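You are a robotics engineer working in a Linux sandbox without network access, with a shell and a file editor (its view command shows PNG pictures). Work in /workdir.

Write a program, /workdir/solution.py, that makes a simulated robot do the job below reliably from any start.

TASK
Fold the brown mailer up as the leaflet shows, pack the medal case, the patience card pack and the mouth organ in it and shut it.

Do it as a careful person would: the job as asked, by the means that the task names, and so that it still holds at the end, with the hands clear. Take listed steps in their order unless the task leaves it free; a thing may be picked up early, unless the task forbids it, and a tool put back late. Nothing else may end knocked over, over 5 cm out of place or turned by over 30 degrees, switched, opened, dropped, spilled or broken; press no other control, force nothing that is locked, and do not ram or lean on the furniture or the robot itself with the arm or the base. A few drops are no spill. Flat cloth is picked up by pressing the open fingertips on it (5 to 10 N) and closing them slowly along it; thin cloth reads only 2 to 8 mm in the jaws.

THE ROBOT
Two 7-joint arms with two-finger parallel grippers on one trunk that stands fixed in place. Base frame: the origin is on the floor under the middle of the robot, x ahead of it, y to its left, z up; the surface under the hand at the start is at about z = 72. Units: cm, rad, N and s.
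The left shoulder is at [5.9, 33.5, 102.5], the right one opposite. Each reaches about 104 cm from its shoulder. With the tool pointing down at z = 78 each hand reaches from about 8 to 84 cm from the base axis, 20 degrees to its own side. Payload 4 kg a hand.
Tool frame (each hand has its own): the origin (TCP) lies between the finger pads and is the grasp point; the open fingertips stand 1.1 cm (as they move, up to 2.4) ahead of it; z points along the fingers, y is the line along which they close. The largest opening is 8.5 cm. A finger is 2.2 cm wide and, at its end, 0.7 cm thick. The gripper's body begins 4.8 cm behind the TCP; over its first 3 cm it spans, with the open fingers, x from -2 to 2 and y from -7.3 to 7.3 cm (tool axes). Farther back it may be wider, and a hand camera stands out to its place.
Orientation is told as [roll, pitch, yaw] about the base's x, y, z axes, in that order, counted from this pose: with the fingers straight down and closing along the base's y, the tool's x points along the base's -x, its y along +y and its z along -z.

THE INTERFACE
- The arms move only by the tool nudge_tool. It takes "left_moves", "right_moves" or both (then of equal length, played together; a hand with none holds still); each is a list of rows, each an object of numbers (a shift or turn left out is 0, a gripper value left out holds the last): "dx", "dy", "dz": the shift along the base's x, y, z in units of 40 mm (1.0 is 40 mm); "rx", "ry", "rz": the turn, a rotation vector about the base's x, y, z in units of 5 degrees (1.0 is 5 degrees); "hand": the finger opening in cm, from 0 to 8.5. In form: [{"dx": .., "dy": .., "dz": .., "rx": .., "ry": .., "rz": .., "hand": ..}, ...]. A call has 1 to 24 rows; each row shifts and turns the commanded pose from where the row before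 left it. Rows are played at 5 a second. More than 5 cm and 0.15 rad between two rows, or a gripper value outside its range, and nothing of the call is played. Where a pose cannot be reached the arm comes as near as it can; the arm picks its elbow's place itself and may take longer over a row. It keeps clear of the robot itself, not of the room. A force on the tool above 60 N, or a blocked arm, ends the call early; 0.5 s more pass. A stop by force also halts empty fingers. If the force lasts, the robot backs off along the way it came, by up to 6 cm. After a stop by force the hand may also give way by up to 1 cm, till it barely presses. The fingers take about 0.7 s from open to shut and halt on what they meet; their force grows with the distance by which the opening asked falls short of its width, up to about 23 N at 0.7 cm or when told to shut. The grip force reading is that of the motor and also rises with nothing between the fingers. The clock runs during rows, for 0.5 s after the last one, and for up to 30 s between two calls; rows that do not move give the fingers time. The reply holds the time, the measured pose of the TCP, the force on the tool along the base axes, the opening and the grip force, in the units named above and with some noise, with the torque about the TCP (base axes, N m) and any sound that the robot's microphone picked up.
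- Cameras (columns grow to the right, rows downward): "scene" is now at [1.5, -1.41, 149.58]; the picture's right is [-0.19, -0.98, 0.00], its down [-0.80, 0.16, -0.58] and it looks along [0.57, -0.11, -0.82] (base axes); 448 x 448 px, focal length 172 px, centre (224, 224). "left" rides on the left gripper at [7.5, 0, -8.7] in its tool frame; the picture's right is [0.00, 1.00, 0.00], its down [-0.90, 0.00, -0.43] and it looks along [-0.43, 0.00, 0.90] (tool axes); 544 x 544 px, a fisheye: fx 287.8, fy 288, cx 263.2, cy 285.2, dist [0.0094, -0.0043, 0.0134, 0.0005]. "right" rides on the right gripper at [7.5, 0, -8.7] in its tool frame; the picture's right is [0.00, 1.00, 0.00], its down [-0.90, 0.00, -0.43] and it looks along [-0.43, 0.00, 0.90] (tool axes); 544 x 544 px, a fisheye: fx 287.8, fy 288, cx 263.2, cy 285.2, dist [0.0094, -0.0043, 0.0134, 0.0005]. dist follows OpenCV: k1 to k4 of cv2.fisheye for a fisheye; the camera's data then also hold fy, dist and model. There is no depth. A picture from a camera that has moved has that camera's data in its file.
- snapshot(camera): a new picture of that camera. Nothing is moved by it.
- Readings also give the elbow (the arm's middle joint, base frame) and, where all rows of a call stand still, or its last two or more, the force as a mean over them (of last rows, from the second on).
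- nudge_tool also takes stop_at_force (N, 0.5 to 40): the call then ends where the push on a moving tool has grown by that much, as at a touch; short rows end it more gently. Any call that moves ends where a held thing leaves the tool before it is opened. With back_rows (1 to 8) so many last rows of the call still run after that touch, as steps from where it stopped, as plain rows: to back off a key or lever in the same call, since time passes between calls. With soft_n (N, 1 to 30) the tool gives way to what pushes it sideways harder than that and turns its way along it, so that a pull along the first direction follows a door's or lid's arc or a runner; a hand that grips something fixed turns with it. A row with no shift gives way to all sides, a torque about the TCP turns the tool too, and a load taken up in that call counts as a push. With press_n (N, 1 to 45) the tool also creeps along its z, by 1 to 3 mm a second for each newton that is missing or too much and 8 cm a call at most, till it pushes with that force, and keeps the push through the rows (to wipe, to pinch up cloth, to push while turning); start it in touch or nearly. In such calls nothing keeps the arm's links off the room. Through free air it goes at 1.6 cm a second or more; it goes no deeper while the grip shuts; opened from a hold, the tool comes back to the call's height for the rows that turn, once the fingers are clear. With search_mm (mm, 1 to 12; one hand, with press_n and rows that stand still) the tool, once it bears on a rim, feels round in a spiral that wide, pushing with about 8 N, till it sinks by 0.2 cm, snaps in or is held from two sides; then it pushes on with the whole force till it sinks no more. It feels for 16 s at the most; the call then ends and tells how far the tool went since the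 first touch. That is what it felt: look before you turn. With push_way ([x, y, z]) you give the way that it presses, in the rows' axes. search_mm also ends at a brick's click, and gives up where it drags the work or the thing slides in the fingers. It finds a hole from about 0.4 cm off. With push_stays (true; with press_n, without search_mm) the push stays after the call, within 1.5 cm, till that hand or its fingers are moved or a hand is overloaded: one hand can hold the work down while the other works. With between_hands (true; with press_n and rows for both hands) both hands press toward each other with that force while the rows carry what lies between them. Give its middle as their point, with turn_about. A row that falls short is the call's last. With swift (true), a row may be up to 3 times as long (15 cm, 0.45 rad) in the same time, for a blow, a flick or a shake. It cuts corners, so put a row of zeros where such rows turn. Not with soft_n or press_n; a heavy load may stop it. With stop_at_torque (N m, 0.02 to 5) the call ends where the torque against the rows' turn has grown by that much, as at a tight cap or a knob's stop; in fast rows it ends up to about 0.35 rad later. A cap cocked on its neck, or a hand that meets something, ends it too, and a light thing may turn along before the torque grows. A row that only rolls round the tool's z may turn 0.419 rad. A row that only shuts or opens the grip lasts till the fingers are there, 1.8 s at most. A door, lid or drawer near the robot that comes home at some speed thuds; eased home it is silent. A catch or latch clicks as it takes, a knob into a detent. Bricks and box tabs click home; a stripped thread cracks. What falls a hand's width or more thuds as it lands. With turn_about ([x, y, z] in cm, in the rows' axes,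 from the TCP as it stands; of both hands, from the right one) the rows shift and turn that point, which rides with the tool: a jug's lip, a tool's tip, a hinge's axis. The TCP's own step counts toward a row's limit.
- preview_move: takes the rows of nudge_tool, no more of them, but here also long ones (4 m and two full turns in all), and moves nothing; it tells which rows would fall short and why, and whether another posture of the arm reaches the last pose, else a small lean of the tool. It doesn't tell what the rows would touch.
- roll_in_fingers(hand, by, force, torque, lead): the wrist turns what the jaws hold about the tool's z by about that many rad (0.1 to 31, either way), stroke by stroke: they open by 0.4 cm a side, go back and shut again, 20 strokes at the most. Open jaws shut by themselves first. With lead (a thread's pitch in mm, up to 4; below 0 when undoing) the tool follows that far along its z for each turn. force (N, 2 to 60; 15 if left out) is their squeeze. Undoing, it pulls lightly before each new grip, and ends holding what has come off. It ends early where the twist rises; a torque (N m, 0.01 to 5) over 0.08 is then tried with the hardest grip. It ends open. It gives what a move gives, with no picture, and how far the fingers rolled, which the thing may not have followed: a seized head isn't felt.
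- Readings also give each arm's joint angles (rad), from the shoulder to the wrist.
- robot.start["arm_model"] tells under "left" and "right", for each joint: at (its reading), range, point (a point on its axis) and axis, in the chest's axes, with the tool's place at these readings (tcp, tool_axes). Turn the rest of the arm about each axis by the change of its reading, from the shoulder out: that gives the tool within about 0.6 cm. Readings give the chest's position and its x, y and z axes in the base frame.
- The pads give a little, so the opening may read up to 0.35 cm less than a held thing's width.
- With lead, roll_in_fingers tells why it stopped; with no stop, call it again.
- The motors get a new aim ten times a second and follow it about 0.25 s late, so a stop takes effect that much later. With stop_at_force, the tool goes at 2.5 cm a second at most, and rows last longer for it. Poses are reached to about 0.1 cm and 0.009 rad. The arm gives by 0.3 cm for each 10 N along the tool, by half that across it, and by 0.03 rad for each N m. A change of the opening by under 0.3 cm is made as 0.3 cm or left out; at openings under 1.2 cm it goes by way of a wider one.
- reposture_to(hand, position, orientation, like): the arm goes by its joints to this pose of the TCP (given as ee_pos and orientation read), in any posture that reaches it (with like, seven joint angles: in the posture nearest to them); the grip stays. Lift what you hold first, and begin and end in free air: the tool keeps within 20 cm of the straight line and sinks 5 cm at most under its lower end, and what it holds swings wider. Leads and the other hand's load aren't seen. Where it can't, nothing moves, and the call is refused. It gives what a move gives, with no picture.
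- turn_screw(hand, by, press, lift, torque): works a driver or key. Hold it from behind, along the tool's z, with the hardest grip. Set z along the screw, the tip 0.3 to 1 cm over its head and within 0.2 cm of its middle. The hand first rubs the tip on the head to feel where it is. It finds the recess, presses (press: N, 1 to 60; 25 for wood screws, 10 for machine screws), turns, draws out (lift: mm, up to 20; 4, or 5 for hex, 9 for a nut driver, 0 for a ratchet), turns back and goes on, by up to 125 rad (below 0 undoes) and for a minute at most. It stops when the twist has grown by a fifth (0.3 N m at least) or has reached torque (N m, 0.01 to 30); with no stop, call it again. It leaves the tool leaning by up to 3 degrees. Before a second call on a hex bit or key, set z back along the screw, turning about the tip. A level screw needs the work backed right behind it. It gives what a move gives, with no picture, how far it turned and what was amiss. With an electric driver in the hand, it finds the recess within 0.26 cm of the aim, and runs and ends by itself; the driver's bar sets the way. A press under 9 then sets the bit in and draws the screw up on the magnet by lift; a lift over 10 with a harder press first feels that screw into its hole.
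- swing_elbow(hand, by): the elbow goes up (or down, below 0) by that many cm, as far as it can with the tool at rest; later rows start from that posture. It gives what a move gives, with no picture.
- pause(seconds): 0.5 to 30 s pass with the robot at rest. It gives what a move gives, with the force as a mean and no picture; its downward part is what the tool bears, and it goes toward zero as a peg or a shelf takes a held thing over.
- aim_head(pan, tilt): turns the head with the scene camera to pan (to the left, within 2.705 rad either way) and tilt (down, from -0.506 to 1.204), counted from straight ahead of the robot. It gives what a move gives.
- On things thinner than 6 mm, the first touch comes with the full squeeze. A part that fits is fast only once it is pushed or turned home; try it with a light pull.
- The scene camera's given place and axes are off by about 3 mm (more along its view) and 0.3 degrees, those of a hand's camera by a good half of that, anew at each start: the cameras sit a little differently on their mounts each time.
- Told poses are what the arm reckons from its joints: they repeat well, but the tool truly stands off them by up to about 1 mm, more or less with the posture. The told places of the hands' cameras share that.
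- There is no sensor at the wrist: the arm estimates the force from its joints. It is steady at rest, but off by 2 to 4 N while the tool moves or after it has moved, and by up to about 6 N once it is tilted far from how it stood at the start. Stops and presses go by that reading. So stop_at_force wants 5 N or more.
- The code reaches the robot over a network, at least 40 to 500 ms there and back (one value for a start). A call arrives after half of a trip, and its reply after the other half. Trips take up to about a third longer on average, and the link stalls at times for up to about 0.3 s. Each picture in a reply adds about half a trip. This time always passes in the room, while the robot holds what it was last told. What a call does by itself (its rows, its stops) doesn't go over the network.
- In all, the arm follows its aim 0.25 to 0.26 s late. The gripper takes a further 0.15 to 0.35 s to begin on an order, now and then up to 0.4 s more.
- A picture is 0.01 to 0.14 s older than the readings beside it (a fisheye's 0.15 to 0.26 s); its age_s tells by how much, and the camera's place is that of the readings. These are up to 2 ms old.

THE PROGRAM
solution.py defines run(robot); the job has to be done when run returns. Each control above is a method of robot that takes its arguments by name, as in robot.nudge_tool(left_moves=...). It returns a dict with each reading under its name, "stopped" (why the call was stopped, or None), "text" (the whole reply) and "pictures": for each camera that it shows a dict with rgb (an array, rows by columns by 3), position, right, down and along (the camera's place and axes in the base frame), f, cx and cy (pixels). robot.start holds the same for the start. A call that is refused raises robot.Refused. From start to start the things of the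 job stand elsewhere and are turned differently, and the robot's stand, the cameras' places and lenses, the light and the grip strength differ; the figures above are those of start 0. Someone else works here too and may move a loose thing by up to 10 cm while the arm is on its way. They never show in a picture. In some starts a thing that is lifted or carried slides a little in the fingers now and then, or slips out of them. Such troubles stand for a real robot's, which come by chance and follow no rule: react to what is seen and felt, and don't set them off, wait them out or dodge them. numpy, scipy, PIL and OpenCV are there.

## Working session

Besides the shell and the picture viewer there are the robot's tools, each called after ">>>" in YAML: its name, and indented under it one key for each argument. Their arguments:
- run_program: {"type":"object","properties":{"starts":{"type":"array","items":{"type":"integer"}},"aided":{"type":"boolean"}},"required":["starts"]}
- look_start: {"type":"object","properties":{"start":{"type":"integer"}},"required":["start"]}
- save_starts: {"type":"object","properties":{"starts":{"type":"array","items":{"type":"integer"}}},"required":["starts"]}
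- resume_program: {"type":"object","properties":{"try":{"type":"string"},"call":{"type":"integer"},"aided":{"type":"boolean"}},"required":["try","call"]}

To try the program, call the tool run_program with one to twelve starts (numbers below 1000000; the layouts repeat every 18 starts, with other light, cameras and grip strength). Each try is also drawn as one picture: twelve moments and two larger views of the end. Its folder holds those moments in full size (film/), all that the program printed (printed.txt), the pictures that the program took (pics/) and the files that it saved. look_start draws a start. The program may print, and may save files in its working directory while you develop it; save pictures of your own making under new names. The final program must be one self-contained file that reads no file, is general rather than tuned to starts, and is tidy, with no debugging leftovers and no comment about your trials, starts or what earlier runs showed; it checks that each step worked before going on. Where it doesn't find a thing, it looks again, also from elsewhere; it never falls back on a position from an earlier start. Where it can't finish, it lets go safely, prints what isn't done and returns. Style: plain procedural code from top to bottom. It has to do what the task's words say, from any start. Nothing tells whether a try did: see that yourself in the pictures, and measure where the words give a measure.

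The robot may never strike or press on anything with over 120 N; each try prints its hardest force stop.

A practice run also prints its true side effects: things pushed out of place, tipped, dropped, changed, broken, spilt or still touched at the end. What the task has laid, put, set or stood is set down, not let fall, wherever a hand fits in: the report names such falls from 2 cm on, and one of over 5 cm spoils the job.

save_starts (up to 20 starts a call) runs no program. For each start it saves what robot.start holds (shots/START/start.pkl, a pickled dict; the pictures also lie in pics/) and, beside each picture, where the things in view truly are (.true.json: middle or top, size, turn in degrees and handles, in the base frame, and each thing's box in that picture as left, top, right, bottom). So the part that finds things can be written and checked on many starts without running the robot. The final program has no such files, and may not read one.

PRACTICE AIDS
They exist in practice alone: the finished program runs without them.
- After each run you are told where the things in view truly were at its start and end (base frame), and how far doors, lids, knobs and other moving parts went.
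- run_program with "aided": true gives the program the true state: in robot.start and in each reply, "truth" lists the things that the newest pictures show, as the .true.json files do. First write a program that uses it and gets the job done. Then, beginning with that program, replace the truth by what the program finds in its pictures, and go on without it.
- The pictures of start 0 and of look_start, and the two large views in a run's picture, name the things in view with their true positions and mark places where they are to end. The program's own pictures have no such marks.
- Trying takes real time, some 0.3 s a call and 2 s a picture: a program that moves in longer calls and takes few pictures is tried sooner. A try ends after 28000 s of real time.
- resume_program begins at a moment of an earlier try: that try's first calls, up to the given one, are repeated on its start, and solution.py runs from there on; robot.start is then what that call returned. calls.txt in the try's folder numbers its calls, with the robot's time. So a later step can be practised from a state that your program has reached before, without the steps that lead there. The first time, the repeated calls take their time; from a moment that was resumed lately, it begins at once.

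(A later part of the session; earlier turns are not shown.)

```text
truly, at the start (base frame, cm): brown mailer middle [55.7, 19.7, 72.1], turned -115.0 degrees; medal case middle [66.9, -11.5, 74.0], turned -7.0 degrees; brown mailer inside top [56.1, 19.5, 72.3], turned -115.0 degrees; patience card pack middle [65.9, -21.3, 74.0], turned -21.0 degrees; mouth organ middle [63.7, -30.5, 74.1], turned -5.0 degrees; brown mailer right outer wall middle [50.0, 7.5, 72.1], turned to -0.0 degrees (shut 90.0, open 0.0); brown mailer front wall middle [47.1, 23.8, 72.1], turned to 0.0 degrees (shut 90.0, open 0.0); brown mailer right front ear middle [42.1, 12.8, 72.1], turned to -0.0 degrees (shut 90.0, open 0.0); brown mailer back wall middle [64.4, 15.6, 72.1], turned to -0.0 degrees (shut 90.0, open 0.0); brown mailer right wall top middle [48.3, 3.9, 72.1], turned to 0.0 degrees (shut 90.0, open 0.0); brown mailer right back ear middle [59.1, 4.7, 72.1], turned to 0.0 degrees (shut 90.0, open 0.0); brown mailer right inner wall middle [46.6, 0.4, 72.1], turned to 0.0 degrees (shut 90.0, open 0.0); brown mailer left outer wall middle [61.5, 31.9, 72.1], turned to -0.0 degrees (shut 90.0, open 0.0); brown mailer left front ear middle [52.4, 34.7, 72.1], turned to -0.0 degrees (shut 90.0, open 0.0); brown mailer left back ear middle [69.4, 26.7, 72.1], turned to 0.0 degrees (shut 90.0, open 0.0); brown mailer lid middle [72.9, 11.6, 72.1], turned to -0.0 degrees (shut 90.0, open 0.0)
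truly, at the end (base frame, cm): brown mailer left wall top middle [48.4, 29.4, 79.4], turned to 90.6 degrees (shut 90.0, open 0.0); brown mailer left outer wall middle [48.4, 29.7, 75.8], turned to 89.6 degrees (shut 90.0, open 0.0); brown mailer left lid wing middle [48.6, 28.3, 76.5], turned to 95.6 degrees (shut 90.0, open 0.0); brown mailer lid middle [48.4, 19.9, 79.2], turned to 91.2 degrees (shut 90.0, open 0.0); brown mailer front wall middle [42.5, 19.9, 75.8], turned to 89.3 degrees (shut 90.0, open 0.0); brown mailer back wall middle [54.2, 19.9, 75.8], turned to 91.0 degrees (shut 90.0, open 0.0); brown mailer right wall top middle [48.4, 10.4, 79.5], turned to 88.1 degrees (shut 90.0, open 0.0); brown mailer right inner wall middle [48.4, 10.8, 75.9], turned to 91.3 degrees (shut 90.0, open 0.0); brown mailer right outer wall middle [48.4, 10.0, 75.8], turned to 89.6 degrees (shut 90.0, open 0.0); yellow job board middle [65.4, -21.2, 72.6], turned -11.0 degrees
truly, parts that move: brown mailer right outer wall turns from 90 (shut) to 0 (open) degrees: -0 at the start, -0 to 90.1 on the way, 89.6 at the end; brown mailer front wall turns from 90 (shut) to 0 (open) degrees: 0 at the start, 0 to 158.2 on the way, 89.3 at the end; brown mailer right front ear turns from 90 (shut) to 0 (open) degrees: -0 at the start, -67.8 to 150.4 on the way, 89.5 at the end; brown mailer back wall turns from 90 (shut) to 0 (open) degrees: -0 at the start, -0 to 134.2 on the way, 91 at the end; brown mailer right wall top turns from 90 (shut) to 0 (open) degrees: 0 at the start, 0 to 99.1 on the way, 88.1 at the end; brown mailer right back ear turns from 90 (shut) to 0 (open) degrees: 0 at the start, -0.1 to 146.1 on the way, 89.5 at the end; brown mailer right inner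 wall turns from 90 (shut) to 0 (open) degrees: 0 at the start, 0 to 104.1 on the way, 91.3 at the end; brown mailer left outer wall turns from 90 (shut) to 0 (open) degrees: -0 at the start, -0.1 to 90 on the way, 89.6 at the end
The mailer is folded, packed and shut.

start 74: the program ran to its end; ended at 701 s after 320 calls; force stops 0; side effects: none; picture: runs/075_start74/film.png
truly, at the start (base frame, cm): brown mailer middle [56.1, 18.8, 72.1], turned -73.0 degrees; medal case middle [69.9, -18.7, 74.0], turned -53.0 degrees; brown mailer inside top [56.4, 18.9, 72.3], turned -73.0 degrees; patience card pack middle [62.2, -24.8, 74.0], turned -67.0 degrees; mouth organ middle [54.0, -29.6, 74.1], turned -51.0 degrees; brown mailer front wall middle [47.0, 16.0, 72.1], turned to 0.0 degrees (shut 90.0, open 0.0); brown mailer right front ear middle [50.7, 4.4, 72.1], turned to -0.0 degrees (shut 90.0, open 0.0); brown mailer right outer wall middle [60.1, 5.9, 72.1], turned to -0.0 degrees (shut 90.0, open 0.0); brown mailer left front ear middle [43.5, 27.6, 72.1], turned to -0.0 degrees (shut 90.0, open 0.0); brown mailer back wall middle [65.2, 21.7, 72.1], turned to -0.0 degrees (shut 90.0, open 0.0); brown mailer left outer wall middle [52.0, 31.7, 72.1], turned to -0.0 degrees (shut 90.0, open 0.0); brown mailer right wall top middle [61.3, 2.1, 72.1], turned to 0.0 degrees (shut 90.0, open 0.0); brown mailer right back ear middle [68.7, 10.0, 72.1], turned to 0.0 degrees (shut 90.0, open 0.0); brown mailer left wall top middle [50.9, 35.5, 72.1], turned to 0.0 degrees (shut 90.0, open 0.0); brown mailer left back ear middle [61.4, 33.2, 72.1], turned to 0.0 degrees (shut 90.0, open 0.0); yellow job board middle [61.9, -24.4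, 72.6], turned -57.0 degrees
truly, at the end (base frame, cm): brown mailer middle [48.6, 20.4, 72.1], turned -88.0 degrees; brown mailer left wall top middle [48.3, 29.9, 79.5], turned to 88.8 degrees (shut 90.0, open 0.0); brown mailer left outer wall middle [48.2, 30.2, 75.8], turned to 89.6 degrees (shut 90.0, open 0.0); brown mailer left lid wing middle [48.4, 28.9, 76.5], turned to 94.6 degrees (shut 90.0, open 0.0); brown mailer lid middle [48.6, 20.4, 79.2], turned to 91.0 degrees (shut 90.0, open 0.0); brown mailer front wall middle [42.6, 20.2, 75.8], turned to 89.3 degrees (shut 90.0, open 0.0); brown mailer right wall top middle [48.9, 10.9, 79.5], turned to 85.5 degrees (shut 90.0, open 0.0); brown mailer right inner wall middle [48.8, 11.2, 75.9], turned to 93.9 degrees (shut 90.0, open 0.0); brown mailer right outer wall middle [48.9, 10.5, 75.8], turned to 89.6 degrees (shut 90.0, open 0.0); yellow job board middle [61.9, -24.4, 72.6], turned -57.0 degrees
truly, parts that move: brown mailer front wall turns from 90 (shut) to 0 (open) degrees: 0 at the start, 0 to 158.2 on the way, 89.3 at the end; brown mailer right front ear turns from 90 (shut) to 0 (open) degrees: -0 at the start, -68.1 to 147.8 on the way, 89.5 at the end; brown mailer right outer wall turns from 90 (shut) to 0 (open) degrees: -0 at the start, -0 to 90 on the way, 89.6 at the end; brown mailer left front ear turns from 90 (shut) to 0 (open) degrees: -0 at the start, -68.1 to 146 on the way, 89.5 at the end; brown mailer back wall turns from 90 (shut) to 0 (open) degrees: -0 at the start, -0 to 134.3 on the way, 91 at the end; brown mailer left outer wall turns from 90 (shut) to 0 (open) degrees: -0 at the start, -0.1 to 90.3 on the way, 89.6 at the end; brown mailer right wall top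 turns from 90 (shut) to 0 (open) degrees: 0 at the start, 0 to 98.6 on the way, 85.5 at the end; brown mailer right back ear turns from 90 (shut) to 0 (open) degrees: 0 at the start, -0.3 to 147.3 on the way, 89.5 at the end
The mailer is folded, packed and shut.

start 75: the program ran to its end; ended at 663 s after 320 calls; force stops 0; side effects: none; picture: runs/075_start75/film.png
truly, at the start (base frame, cm): brown mailer middle [62.5, 30.2, 72.1], turned -104.0 degrees; medal case middle [65.9, -10.9, 74.0], turned 66.0 degrees; brown mailer inside top [62.9, 30.1, 72.3], turned -104.0 degrees; patience card pack middle [75.0, -14.7, 74.0], turned 52.0 degrees; mouth organ middle [83.2, -19.6, 74.1], turned 68.0 degrees; brown mailer front wall middle [53.3, 32.4, 72.1], turned to 0.0 degrees (shut 90.0, open 0.0); yellow job board middle [74.8, -15.1, 72.6], turned 62.0 degrees; brown mailer right front ear middle [50.5, 20.6, 72.1], turned to -0.0 degrees (shut 90.0, open 0.0); brown mailer right inner wall middle [57.5, 9.4, 72.1], turned to 0.0 degrees (shut 90.0, open 0.0); brown mailer left front ear middle [56.2, 44.2, 72.1], turned to -0.0 degrees (shut 90.0, open 0.0); brown mailer right outer wall middle [59.4, 17.0, 72.1], turned to -0.0 degrees (shut 90.0, open 0.0); brown mailer right wall top middle [58.4, 13.2, 72.1], turned to 0.0 degrees (shut 90.0, open 0.0); brown mailer left outer wall middle [65.7, 43.3, 72.1], turned to -0.0 degrees (shut 90.0, open 0.0); brown mailer back wall middle [71.8, 27.9, 72.1], turned to -0.0 degrees (shut 90.0, open 0.0); brown mailer left wall top middle [66.6, 47.2, 72.1], turned to 0.0 degrees (shut 90.0, open 0.0); brown mailer right back ear middle [68.9, 16.2, 72.1], turned to 0.0 degrees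 (shut 90.0, open 0.0)
truly, at the end (base frame, cm): brown mailer left wall top middle [49.8, 29.6, 79.5], turned to 84.6 degrees (shut 90.0, open 0.0); brown mailer left outer wall middle [49.8, 29.9, 75.8], turned to 89.7 degrees (shut 90.0, open 0.0); brown mailer left inner wall middle [49.9, 29.2, 75.9], turned to 94.8 degrees (shut 90.0, open 0.0); brown mailer lid middle [49.9, 20.1, 79.2], turned to 91.3 degrees (shut 90.0, open 0.0); brown mailer front wall middle [43.9, 20.0, 75.8], turned to 89.3 degrees (shut 90.0, open 0.0); brown mailer right wall top middle [49.9, 10.5, 79.5], turned to 87.9 degrees (shut 90.0, open 0.0); brown mailer right inner wall middle [49.9, 10.9, 75.9], turned to 91.5 degrees (shut 90.0, open 0.0); brown mailer right outer wall middle [49.9, 10.2, 75.8], turned to 89.6 degrees (shut 90.0, open 0.0); yellow job board middle [74.8, -15.1, 72.6], turned 62.0 degrees
truly, parts that move: brown mailer front wall turns from 90 (shut) to 0 (open) degrees: 0 at the start, 0 to 156.9 on the way, 89.3 at the end; brown mailer right front ear turns from 90 (shut) to 0 (open) degrees: -0 at the start, -63.8 to 150.6 on the way, 89.5 at the end; brown mailer right inner wall turns from 90 (shut) to 0 (open) degrees: 0 at the start, 0 to 109.1 on the way, 91.5 at the end; brown mailer left front ear turns from 90 (shut) to 0 (open) degrees: -0 at the start, -63.8 to 146.8 on the way, 89.5 at the end; brown mailer right outer wall turns from 90 (shut) to 0 (open) degrees: -0 at the start, -0 to 90 on the way, 89.6 at the end; brown mailer right wall top turns from 90 (shut) to 0 (open) degrees: 0 at the start, 0 to 98.9 on the way, 87.9 at the end; brown mailer left outer wall turns from 90 (shut) to 0 (open) degrees: -0 at the start, -0.1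 to 90.2 on the way, 89.7 at the end; brown mailer back wall turns from 90 (shut) to 0 (open) degrees: -0 at the start, -0 to 134.4 on the way, 91 at the end
The mailer is folded, packed and shut.

start 76: the program ran to its end; ended at 689 s after 302 calls; force stops 0; side effects: none; picture: runs/075_start76/film.png
truly, at the start (base frame, cm): brown mailer middle [59.3, 19.5, 72.1], turned -110.0 degrees; medal case middle [62.9, -16.1, 74.0], turned 38.0 degrees; brown mailer inside top [59.6, 19.4, 72.3], turned -110.0 degrees; patience card pack middle [69.1, -23.7, 74.0], turned 24.0 degrees; mouth organ middle [74.0, -31.9, 74.1], turned 40.0 degrees; brown mailer front wall middle [50.3, 22.7, 72.1], turned to 0.0 degrees (shut 90.0, open 0.0); brown mailer left outer wall middle [63.8, 32.2, 72.1], turned to -0.0 degrees (shut 90.0, open 0.0); brown mailer left front ear middle [54.5, 34.1, 72.1], turned to -0.0 degrees (shut 90.0, open 0.0); brown mailer back wall middle [68.3, 16.3, 72.1], turned to -0.0 degrees (shut 90.0, open 0.0); brown mailer left wall top middle [65.2, 36.0, 72.1], turned to 0.0 degrees (shut 90.0, open 0.0); brown mailer left back ear middle [72.2, 27.8, 72.1], turned to 0.0 degrees (shut 90.0, open 0.0); brown mailer right front ear middle [46.3, 11.3, 72.1], turned to -0.0 degrees (shut 90.0, open 0.0); brown mailer left inner wall middle [66.5, 39.7, 72.1], turned to 0.0 degrees (shut 90.0, open 0.0); brown mailer right outer wall middle [54.7, 6.8, 72.1], turned to -0.0 degrees (shut 90.0, open 0.0); brown mailer right back ear middle [64.0, 4.9, 72.1], turned to 0.0 degrees (shut 90.0, open 0.0); brown mailer right wall top middle [53.4, 3.1, 72.1], turned to 0.0 degrees (shut 90.0, open 0.0)
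truly, at the end (base frame, cm): brown mailer left wall top middle [49.0, 29.8, 79.5], turned to 87.7 degrees (shut 90.0, open 0.0); brown mailer left outer wall middle [49.0, 30.2, 75.8], turned to 89.6 degrees (shut 90.0, open 0.0); brown mailer lid middle [49.0, 20.3, 79.2], turned to 91.3 degrees (shut 90.0, open 0.0); brown mailer front wall middle [43.0, 20.3, 75.8], turned to 89.3 degrees (shut 90.0, open 0.0); brown mailer back wall middle [54.8, 20.3, 75.8], turned to 91.0 degrees (shut 90.0, open 0.0); brown mailer right wall top middle [49.0, 10.8, 79.5], turned to 86.0 degrees (shut 90.0, open 0.0); brown mailer right inner wall middle [49.0, 11.2, 75.9], turned to 93.4 degrees (shut 90.0, open 0.0); brown mailer right outer wall middle [49.0, 10.5, 75.8], turned to 89.6 degrees (shut 90.0, open 0.0); yellow job board middle [68.7, -24.0, 72.6], turned 34.0 degrees
truly, parts that move: brown mailer front wall turns from 90 (shut) to 0 (open) degrees: 0 at the start, 0 to 157.7 on the way, 89.3 at the end; brown mailer left outer wall turns from 90 (shut) to 0 (open) degrees: -0 at the start, -0.1 to 90.2 on the way, 89.6 at the end; brown mailer left front ear turns from 90 (shut) to 0 (open) degrees: -0 at the start, -66.4 to 147.8 on the way, 89.5 at the end; brown mailer back wall turns from 90 (shut) to 0 (open) degrees: -0 at the start, -0 to 134.5 on the way, 91 at the end; brown mailer left wall top turns from 90 (shut) to 0 (open) degrees: 0 at the start, 0 to 99.3 on the way, 87.7 at the end; brown mailer left back ear turns from 90 (shut) to 0 (open) degrees: 0 at the start, -0.5 to 142.2 on the way, 89.5 at the end; brown mailer right front ear turns from 90 (shut) to 0 (open) degrees: -0 at the start, -66.4 to 149 on the way, 89.5 at the end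; brown mailer left inner wall turns from 90 (shut) to 0 (open) degrees: 0 at the start, 0 to 110.1 on the way, 91.7 at the end
The mailer is folded, packed and shut.

start 77: the program ran to its end; ended at 638 s after 294 calls; force stops 0; side effects: none; picture: runs/075_start77/film.png
truly, at the start (base frame, cm): brown mailer middle [54.1, 14.7, 72.1], turned -62.0 degrees; medal case middle [66.9, -33.2, 74.0], turned 130.0 degrees; brown mailer inside top [54.4, 14.9, 72.3], turned -62.0 degrees; patience card pack middle [74.3, -26.7, 74.0], turned 116.0 degrees; mouth organ middle [82.2, -21.4, 74.1], turned 132.0 degrees; brown mailer front wall middle [45.7, 10.1, 72.1], turned to 0.0 degrees (shut 90.0, open 0.0); brown mailer right front ear middle [51.6, -0.5, 72.1], turned to -0.0 degrees (shut 90.0, open 0.0); brown mailer left front ear middle [40.0, 20.9, 72.1], turned to -0.0 degrees (shut 90.0, open 0.0); brown mailer right outer wall middle [60.5, 2.8, 72.1], turned to -0.0 degrees (shut 90.0, open 0.0); brown mailer left outer wall middle [47.6, 26.5, 72.1], turned to -0.0 degrees (shut 90.0, open 0.0); brown mailer back wall middle [62.5, 19.2, 72.1], turned to -0.0 degrees (shut 90.0, open 0.0); brown mailer right wall top middle [62.4, -0.7, 72.1], turned to 0.0 degrees (shut 90.0, open 0.0); brown mailer left wall top middle [45.7, 30.1, 72.1], turned to 0.0 degrees (shut 90.0, open 0.0); brown mailer right back ear middle [68.1, 8.5, 72.1], turned to 0.0 degrees (shut 90.0, open 0.0); brown mailer left back ear middle [56.6, 29.8, 72.1], turned to 0.0 degrees (shut 90.0, open 0.0); brown mailer right inner wall middle [64.3, -4.2, 72.1], turned to 0.0 degrees (shut 90.0, open 0.0)
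truly, at the end (base frame, cm): brown mailer left wall top middle [48.8, 29.8, 79.5], turned to 86.2 degrees (shut 90.0, open 0.0); brown mailer left outer wall middle [48.9, 30.2, 75.8], turned to 89.6 degrees (shut 90.0, open 0.0); brown mailer lid middle [48.6, 20.3, 79.3], turned to 90.6 degrees (shut 90.0, open 0.0); brown mailer front wall middle [42.6, 20.5, 75.8], turned to 89.3 degrees (shut 90.0, open 0.0); brown mailer back wall middle [54.4, 20.1, 75.8], turned to 91.0 degrees (shut 90.0, open 0.0); brown mailer right wall top middle [48.3, 10.8, 79.5], turned to 89.3 degrees (shut 90.0, open 0.0); brown mailer right inner wall middle [48.3, 11.2, 75.9], turned to 90.2 degrees (shut 90.0, open 0.0); brown mailer right outer wall middle [48.3, 10.5, 75.8], turned to 89.6 degrees (shut 90.0, open 0.0); yellow job board middle [74.6, -27.1, 72.6], turned 126.0 degrees
truly, parts that move: brown mailer front wall turns from 90 (shut) to 0 (open) degrees: 0 at the start, 0 to 159.1 on the way, 89.3 at the end; brown mailer right front ear turns from 90 (shut) to 0 (open) degrees: -0 at the start, -70.9 to 147.7 on the way, 89.5 at the end; brown mailer left front ear turns from 90 (shut) to 0 (open) degrees: -0 at the start, -70.9 to 145.8 on the way, 89.5 at the end; brown mailer right outer wall turns from 90 (shut) to 0 (open) degrees: -0 at the start, -0 to 90.1 on the way, 89.6 at the end; brown mailer left outer wall turns from 90 (shut) to 0 (open) degrees: -0 at the start, -0.1 to 90.2 on the way, 89.6 at the end; brown mailer back wall turns from 90 (shut) to 0 (open) degrees: -0 at the start, -0 to 134.4 on the way, 91 at the end; brown mailer right wall top turns from 90 (shut) to 0 (open) degrees: 0 at the start, 0 to 98.8 on the way, 89.3 at the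 end; brown mailer left wall top turns from 90 (shut) to 0 (open) degrees: 0 at the start, 0 to 99.2 on the way, 86.2 at the end
The mailer is folded, packed and shut.

start 78: the program ran to its end; ended at 734 s after 294 calls; force stops 0; side effects: none; picture: runs/075_start78/film.png
truly, at the start (base frame, cm): brown mailer middle [56.1, 18.3, 72.1], turned -53.0 degrees; medal case middle [59.3, -23.3, 74.0], turned 93.0 degrees; brown mailer inside top [56.4, 18.6, 72.3], turned -53.0 degrees; patience card pack middle [69.2, -22.6, 74.0], turned 79.0 degrees; mouth organ middle [78.6, -23.4, 74.1], turned 95.0 degrees; brown mailer front wall middle [48.5, 12.6, 72.1], turned to 0.0 degrees (shut 90.0, open 0.0); brown mailer left front ear middle [41.3, 22.4, 72.1], turned to -0.0 degrees (shut 90.0, open 0.0); brown mailer left outer wall middle [48.0, 29.1, 72.1], turned to -0.0 degrees (shut 90.0, open 0.0); brown mailer back wall middle [63.8, 24.1, 72.1], turned to -0.0 degrees (shut 90.0, open 0.0); brown mailer left wall top middle [45.6, 32.3, 72.1], turned to 0.0 degrees (shut 90.0, open 0.0); brown mailer right front ear middle [55.8, 3.0, 72.1], turned to -0.0 degrees (shut 90.0, open 0.0); brown mailer left back ear middle [56.4, 33.7, 72.1], turned to 0.0 degrees (shut 90.0, open 0.0); brown mailer right outer wall middle [64.2, 7.5, 72.1], turned to -0.0 degrees (shut 90.0, open 0.0); brown mailer left inner wall middle [43.3, 35.5, 72.1], turned to 0.0 degrees (shut 90.0, open 0.0); brown mailer right back ear middle [70.9, 14.3, 72.1], turned to 0.0 degrees (shut 90.0, open 0.0); brown mailer right wall top middle [66.6, 4.3, 72.1], turned to 0.0 degrees (shut 90.0, open 0.0)
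truly, at the end (base frame, cm): brown mailer left wall top middle [49.2, 29.7, 79.4], turned to 90.8 degrees (shut 90.0, open 0.0); brown mailer left outer wall middle [49.2, 30.0, 75.8], turned to 89.6 degrees (shut 90.0, open 0.0); brown mailer left lid wing middle [49.4, 28.6, 76.5], turned to 94.4 degrees (shut 90.0, open 0.0); brown mailer lid middle [49.3, 20.1, 79.2], turned to 91.3 degrees (shut 90.0, open 0.0); brown mailer front wall middle [43.4, 20.1, 75.8], turned to 89.3 degrees (shut 90.0, open 0.0); brown mailer back wall middle [55.1, 20.2, 75.8], turned to 91.0 degrees (shut 90.0, open 0.0); brown mailer right wall top middle [49.4, 10.6, 79.5], turned to 86.1 degrees (shut 90.0, open 0.0); brown mailer right inner wall middle [49.4, 11.0, 75.9], turned to 93.4 degrees (shut 90.0, open 0.0); brown mailer right outer wall middle [49.4, 10.3, 75.8], turned to 89.6 degrees (shut 90.0, open 0.0); yellow job board middle [69.1, -23.1, 72.6], turned 89.0 degrees
truly, parts that move: brown mailer front wall turns from 90 (shut) to 0 (open) degrees: 0 at the start, 0 to 158.2 on the way, 89.3 at the end; brown mailer left front ear turns from 90 (shut) to 0 (open) degrees: -0 at the start, -68.1 to 146.4 on the way, 89.5 at the end; brown mailer left outer wall turns from 90 (shut) to 0 (open) degrees: -0 at the start, -0.1 to 90.1 on the way, 89.6 at the end; brown mailer back wall turns from 90 (shut) to 0 (open) degrees: -0 at the start, -0 to 134.4 on the way, 91 at the end; brown mailer left wall top turns from 90 (shut) to 0 (open) degrees: 0 at the start, 0 to 98.8 on the way, 90.8 at the end; brown mailer right front ear turns from 90 (shut) to 0 (open) degrees: -0 at the start, -68.1 to 150.3 on the way, 89.5 at the end; brown mailer left back ear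 turns from 90 (shut) to 0 (open) degrees: 0 at the start, -0.4 to 140.5 on the way, 89.5 at the end; brown mailer right outer wall turns from 90 (shut) to 0 (open) degrees: -0 at the start, -0 to 90 on the way, 89.6 at the end
The mailer is folded, packed and shut.

start 79: the program ran to its end; ended at 799 s after 343 calls; force stops 0; side effects: none; picture: runs/075_start79/film.png
truly, at the start (base frame, cm): brown mailer middle [57.0, 35.9, 72.1], turned -101.0 degrees; medal case middle [65.7, -0.3, 74.0], turned 3.0 degrees; brown mailer inside top [57.4, 35.9, 72.3], turned -101.0 degrees; patience card pack middle [66.5, -10.1, 74.0], turned -11.0 degrees; mouth organ middle [65.9, -19.6, 74.1], turned 5.0 degrees; brown mailer front wall middle [47.7, 37.7, 72.1], turned to 0.0 degrees (shut 90.0, open 0.0); brown mailer right front ear middle [45.5, 25.7, 72.1], turned to -0.0 degrees (shut 90.0, open 0.0); brown mailer right outer wall middle [54.6, 22.7, 72.1], turned to -0.0 degrees (shut 90.0, open 0.0); brown mailer back wall middle [66.4, 34.2, 72.1], turned to -0.0 degrees (shut 90.0, open 0.0); brown mailer left front ear middle [50.0, 49.6, 72.1], turned to -0.0 degrees (shut 90.0, open 0.0); brown mailer left outer wall middle [59.5, 49.2, 72.1], turned to -0.0 degrees (shut 90.0, open 0.0); brown mailer right wall top middle [53.8, 18.8, 72.1], turned to 0.0 degrees (shut 90.0, open 0.0); brown mailer right back ear middle [64.1, 22.3, 72.1], turned to 0.0 degrees (shut 90.0, open 0.0); brown mailer left back ear middle [68.5, 46.2, 72.1], turned to 0.0 degrees (shut 90.0, open 0.0); brown mailer left wall top middle [60.2, 53.1, 72.1], turned to 0.0 degrees (shut 90.0, open 0.0); brown mailer right inner wall middle [53.1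, 14.9, 72.1], turned to 0.0 degrees (shut 90.0, open 0.0)
truly, at the end (base frame, cm): brown mailer left wall top middle [48.9, 29.7, 79.5], turned to 88.4 degrees (shut 90.0, open 0.0); brown mailer left outer wall middle [48.9, 30.0, 75.8], turned to 89.6 degrees (shut 90.0, open 0.0); brown mailer left lid wing middle [49.1, 28.6, 76.5], turned to 95.8 degrees (shut 90.0, open 0.0); brown mailer lid middle [49.1, 20.2, 79.2], turned to 91.3 degrees (shut 90.0, open 0.0); brown mailer front wall middle [43.1, 20.1, 75.8], turned to 89.3 degrees (shut 90.0, open 0.0); brown mailer back wall middle [54.9, 20.3, 75.8], turned to 91.0 degrees (shut 90.0, open 0.0); brown mailer right wall top middle [49.2, 10.7, 79.5], turned to 86.5 degrees (shut 90.0, open 0.0); brown mailer right inner wall middle [49.2, 11.0, 75.9], turned to 93.0 degrees (shut 90.0, open 0.0); brown mailer right outer wall middle [49.2, 10.3, 75.8], turned to 89.6 degrees (shut 90.0, open 0.0); yellow job board middle [66.0, -10.1, 72.6], turned -1.0 degrees
truly, parts that move: brown mailer front wall turns from 90 (shut) to 0 (open) degrees: 0 at the start, 0 to 155.4 on the way, 89.3 at the end; brown mailer right front ear turns from 90 (shut) to 0 (open) degrees: -0 at the start, -58.9 to 149.2 on the way, 89.5 at the end; brown mailer right outer wall turns from 90 (shut) to 0 (open) degrees: -0 at the start, -0 to 90.1 on the way, 89.6 at the end; brown mailer back wall turns from 90 (shut) to 0 (open) degrees: -0 at the start, -0 to 134.3 on the way, 91 at the end; brown mailer left front ear turns from 90 (shut) to 0 (open) degrees: -0 at the start, -58.9 to 147.3 on the way, 89.5 at the end; brown mailer left outer wall turns from 90 (shut) to 0 (open) degrees: -0 at the start, -0.1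 to 90 on the way, 89.6 at the end; brown mailer right wall top turns from 90 (shut) to 0 (open) degrees: 0 at the start, 0 to 99.3 on the way, 86.5 at the end; brown mailer right back ear turns from 90 (shut) to 0 (open) degrees: 0 at the start, -0.3 to 147.5 on the way, 89.5 at the end
The mailer is folded, packed and shut.

start 80: the program ran to its end; ended at 606 s after 305 calls; force stops 0; side effects: none; picture: runs/075_start80/film.png
truly, at the start (base frame, cm): brown mailer middle [52.1, 16.7, 72.1], turned -113.0 degrees; medal case middle [55.5, -25.0, 74.0], turned 106.0 degrees; brown mailer inside top [52.5, 16.5, 72.3], turned -113.0 degrees; patience card pack middle [64.9, -22.1, 74.0], turned 92.0 degrees; mouth organ middle [74.3, -20.6, 74.1], turned 108.0 degrees; yellow job board middle [65.0, -22.5, 72.6], turned 102.0 degrees; brown mailer back wall middle [60.9, 12.9, 72.1], turned to -0.0 degrees (shut 90.0, open 0.0); brown mailer right outer wall middle [46.8, 4.3, 72.1], turned to -0.0 degrees (shut 90.0, open 0.0); brown mailer front wall middle [43.4, 20.4, 72.1], turned to 0.0 degrees (shut 90.0, open 0.0); brown mailer right back ear middle [56.0, 1.8, 72.1], turned to 0.0 degrees (shut 90.0, open 0.0); brown mailer right front ear middle [38.7, 9.2, 72.1], turned to -0.0 degrees (shut 90.0, open 0.0); brown mailer right wall top middle [45.2, 0.6, 72.1], turned to 0.0 degrees (shut 90.0, open 0.0); brown mailer left outer wall middle [57.5, 29.1, 72.1], turned to -0.0 degrees (shut 90.0, open 0.0); brown mailer left back ear middle [65.6, 24.1, 72.1], turned to 0.0 degrees (shut 90.0, open 0.0); brown mailer lid middle [69.6, 9.2, 72.1], turned to -0.0 degrees (shut 90.0, open 0.0); brown mailer left front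 ear middle [48.3, 31.5, 72.1], turned to -0.0 degrees (shut 90.0, open 0.0)
truly, at the end (base frame, cm): brown mailer left wall top middle [48.1, 29.8, 79.5], turned to 87.8 degrees (shut 90.0, open 0.0); brown mailer left outer wall middle [48.1, 30.2, 75.8], turned to 89.6 degrees (shut 90.0, open 0.0); brown mailer lid middle [48.0, 20.3, 79.2], turned to 91.3 degrees (shut 90.0, open 0.0); brown mailer front wall middle [42.0, 20.4, 75.8], turned to 89.2 degrees (shut 90.0, open 0.0); brown mailer back wall middle [53.8, 20.2, 75.8], turned to 91.0 degrees (shut 90.0, open 0.0); brown mailer right wall top middle [47.8, 10.8, 79.5], turned to 88.0 degrees (shut 90.0, open 0.0); brown mailer right inner wall middle [47.8, 11.2, 75.9], turned to 91.5 degrees (shut 90.0, open 0.0); brown mailer right outer wall middle [47.8, 10.5, 75.8], turned to 89.6 degrees (shut 90.0, open 0.0); yellow job board middle [65.0, -22.5, 72.6], turned 102.0 degrees
truly, parts that move: brown mailer back wall turns from 90 (shut) to 0 (open) degrees: -0 at the start, -0 to 133.1 on the way, 91 at the end; brown mailer right outer wall turns from 90 (shut) to 0 (open) degrees: -0 at the start, -0 to 90 on the way, 89.6 at the end; brown mailer front wall turns from 90 (shut) to 0 (open) degrees: 0 at the start, 0 to 157.3 on the way, 89.2 at the end; brown mailer right back ear turns from 90 (shut) to 0 (open) degrees: 0 at the start, 0 to 147 on the way, 89.5 at the end; brown mailer right front ear turns from 90 (shut) to 0 (open) degrees: -0 at the start, -64.9 to 148.2 on the way, 89.5 at the end; brown mailer right wall top turns from 90 (shut) to 0 (open) degrees: 0 at the start, 0 to 99.1 on the way, 88 at the end; brown mailer left outer wall turns from 90 (shut) to 0 (open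) degrees: -0 at the start, -0.1 to 90 on the way, 89.6 at the end; brown mailer left back ear turns from 90 (shut) to 0 (open) degrees: 0 at the start, 0 to 142.7 on the way, 89.5 at the end
The mailer is folded, packed and shut.

start 81: the program ran to its end; ended at 703 s after 326 calls; force stops 0; side effects: none; picture: runs/075_start81/film.png
truly, at the start (base frame, cm): brown mailer middle [56.6, 16.0, 72.1], turned -105.0 degrees; medal case middle [61.2, -18.1, 74.0], turned 77.0 degrees; brown mailer inside top [57.0, 15.9, 72.3], turned -105.0 degrees; patience card pack middle [70.9, -20.2, 74.0], turned 63.0 degrees; mouth organ middle [79.8, -23.5, 74.1], turned 79.0 degrees; brown mailer front wall middle [47.4, 18.4, 72.1], turned to 0.0 degrees (shut 90.0, open 0.0); brown mailer left front ear middle [50.6, 30.1, 72.1], turned to -0.0 degrees (shut 90.0, open 0.0); brown mailer left outer wall middle [60.0, 29.0, 72.1], turned to -0.0 degrees (shut 90.0, open 0.0); brown mailer right front ear middle [44.4, 6.6, 72.1], turned to -0.0 degrees (shut 90.0, open 0.0); brown mailer right inner wall middle [51.1, -4.7, 72.1], turned to 0.0 degrees (shut 90.0, open 0.0); brown mailer back wall middle [65.8, 13.5, 72.1], turned to -0.0 degrees (shut 90.0, open 0.0); brown mailer right outer wall middle [53.1, 2.9, 72.1], turned to -0.0 degrees (shut 90.0, open 0.0); brown mailer left wall top middle [61.1, 32.9, 72.1], turned to 0.0 degrees (shut 90.0, open 0.0); brown mailer right wall top middle [52.1, -0.9, 72.1], turned to 0.0 degrees (shut 90.0, open 0.0); brown mailer left back ear middle [68.8, 25.3, 72.1], turned to 0.0 degrees (shut 90.0, open 0.0); yellow job board middle [70.7, -20.7, 72.6], turned 73.0 degrees
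truly, at the end (base frame, cm): brown mailer left wall top middle [49.6, 29.3, 79.5], turned to 89.0 degrees (shut 90.0, open 0.0); brown mailer left outer wall middle [49.6, 29.7, 75.8], turned to 89.6 degrees (shut 90.0, open 0.0); brown mailer left lid wing middle [49.7, 28.4, 76.5], turned to 92.5 degrees (shut 90.0, open 0.0); brown mailer lid middle [49.6, 19.8, 79.2], turned to 91.3 degrees (shut 90.0, open 0.0); brown mailer front wall middle [43.6, 19.8, 75.8], turned to 89.3 degrees (shut 90.0, open 0.0); brown mailer back wall middle [55.4, 19.8, 75.8], turned to 91.0 degrees (shut 90.0, open 0.0); brown mailer right wall top middle [49.6, 10.3, 79.5], turned to 87.0 degrees (shut 90.0, open 0.0); brown mailer right inner wall middle [49.6, 10.7, 75.9], turned to 92.4 degrees (shut 90.0, open 0.0); brown mailer right outer wall middle [49.6, 10.0, 75.8], turned to 89.6 degrees (shut 90.0, open 0.0); yellow job board middle [70.7, -20.7, 72.6], turned 73.0 degrees
truly, parts that move: brown mailer front wall turns from 90 (shut) to 0 (open) degrees: 0 at the start, 0 to 158.4 on the way, 89.3 at the end; brown mailer left front ear turns from 90 (shut) to 0 (open) degrees: -0 at the start, -68.8 to 148.1 on the way, 89.5 at the end; brown mailer left outer wall turns from 90 (shut) to 0 (open) degrees: -0 at the start, -0.1 to 90 on the way, 89.6 at the end; brown mailer right front ear turns from 90 (shut) to 0 (open) degrees: -0 at the start, -68.8 to 148.8 on the way, 89.5 at the end; brown mailer right inner wall turns from 90 (shut) to 0 (open) degrees: 0 at the start, 0 to 109.4 on the way, 92.4 at the end; brown mailer back wall turns from 90 (shut) to 0 (open) degrees: -0 at the start, -0 to 134.6 on the way, 91 at the end; brown mailer right outer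 wall turns from 90 (shut) to 0 (open) degrees: -0 at the start, -0 to 90.2 on the way, 89.6 at the end; brown mailer left wall top turns from 90 (shut) to 0 (open) degrees: 0 at the start, 0 to 98.9 on the way, 89 at the end
Try 1 failed: the mouth organ has slipped from the fingers.
The mailer is folded, packed and shut.
```

```bash
cd /workdir; python3 dev/verify.py 075; ls /tmp/in_075.png /tmp/end_075.png
```

```text
/tmp/end_075.png
/tmp/in_075.png
```

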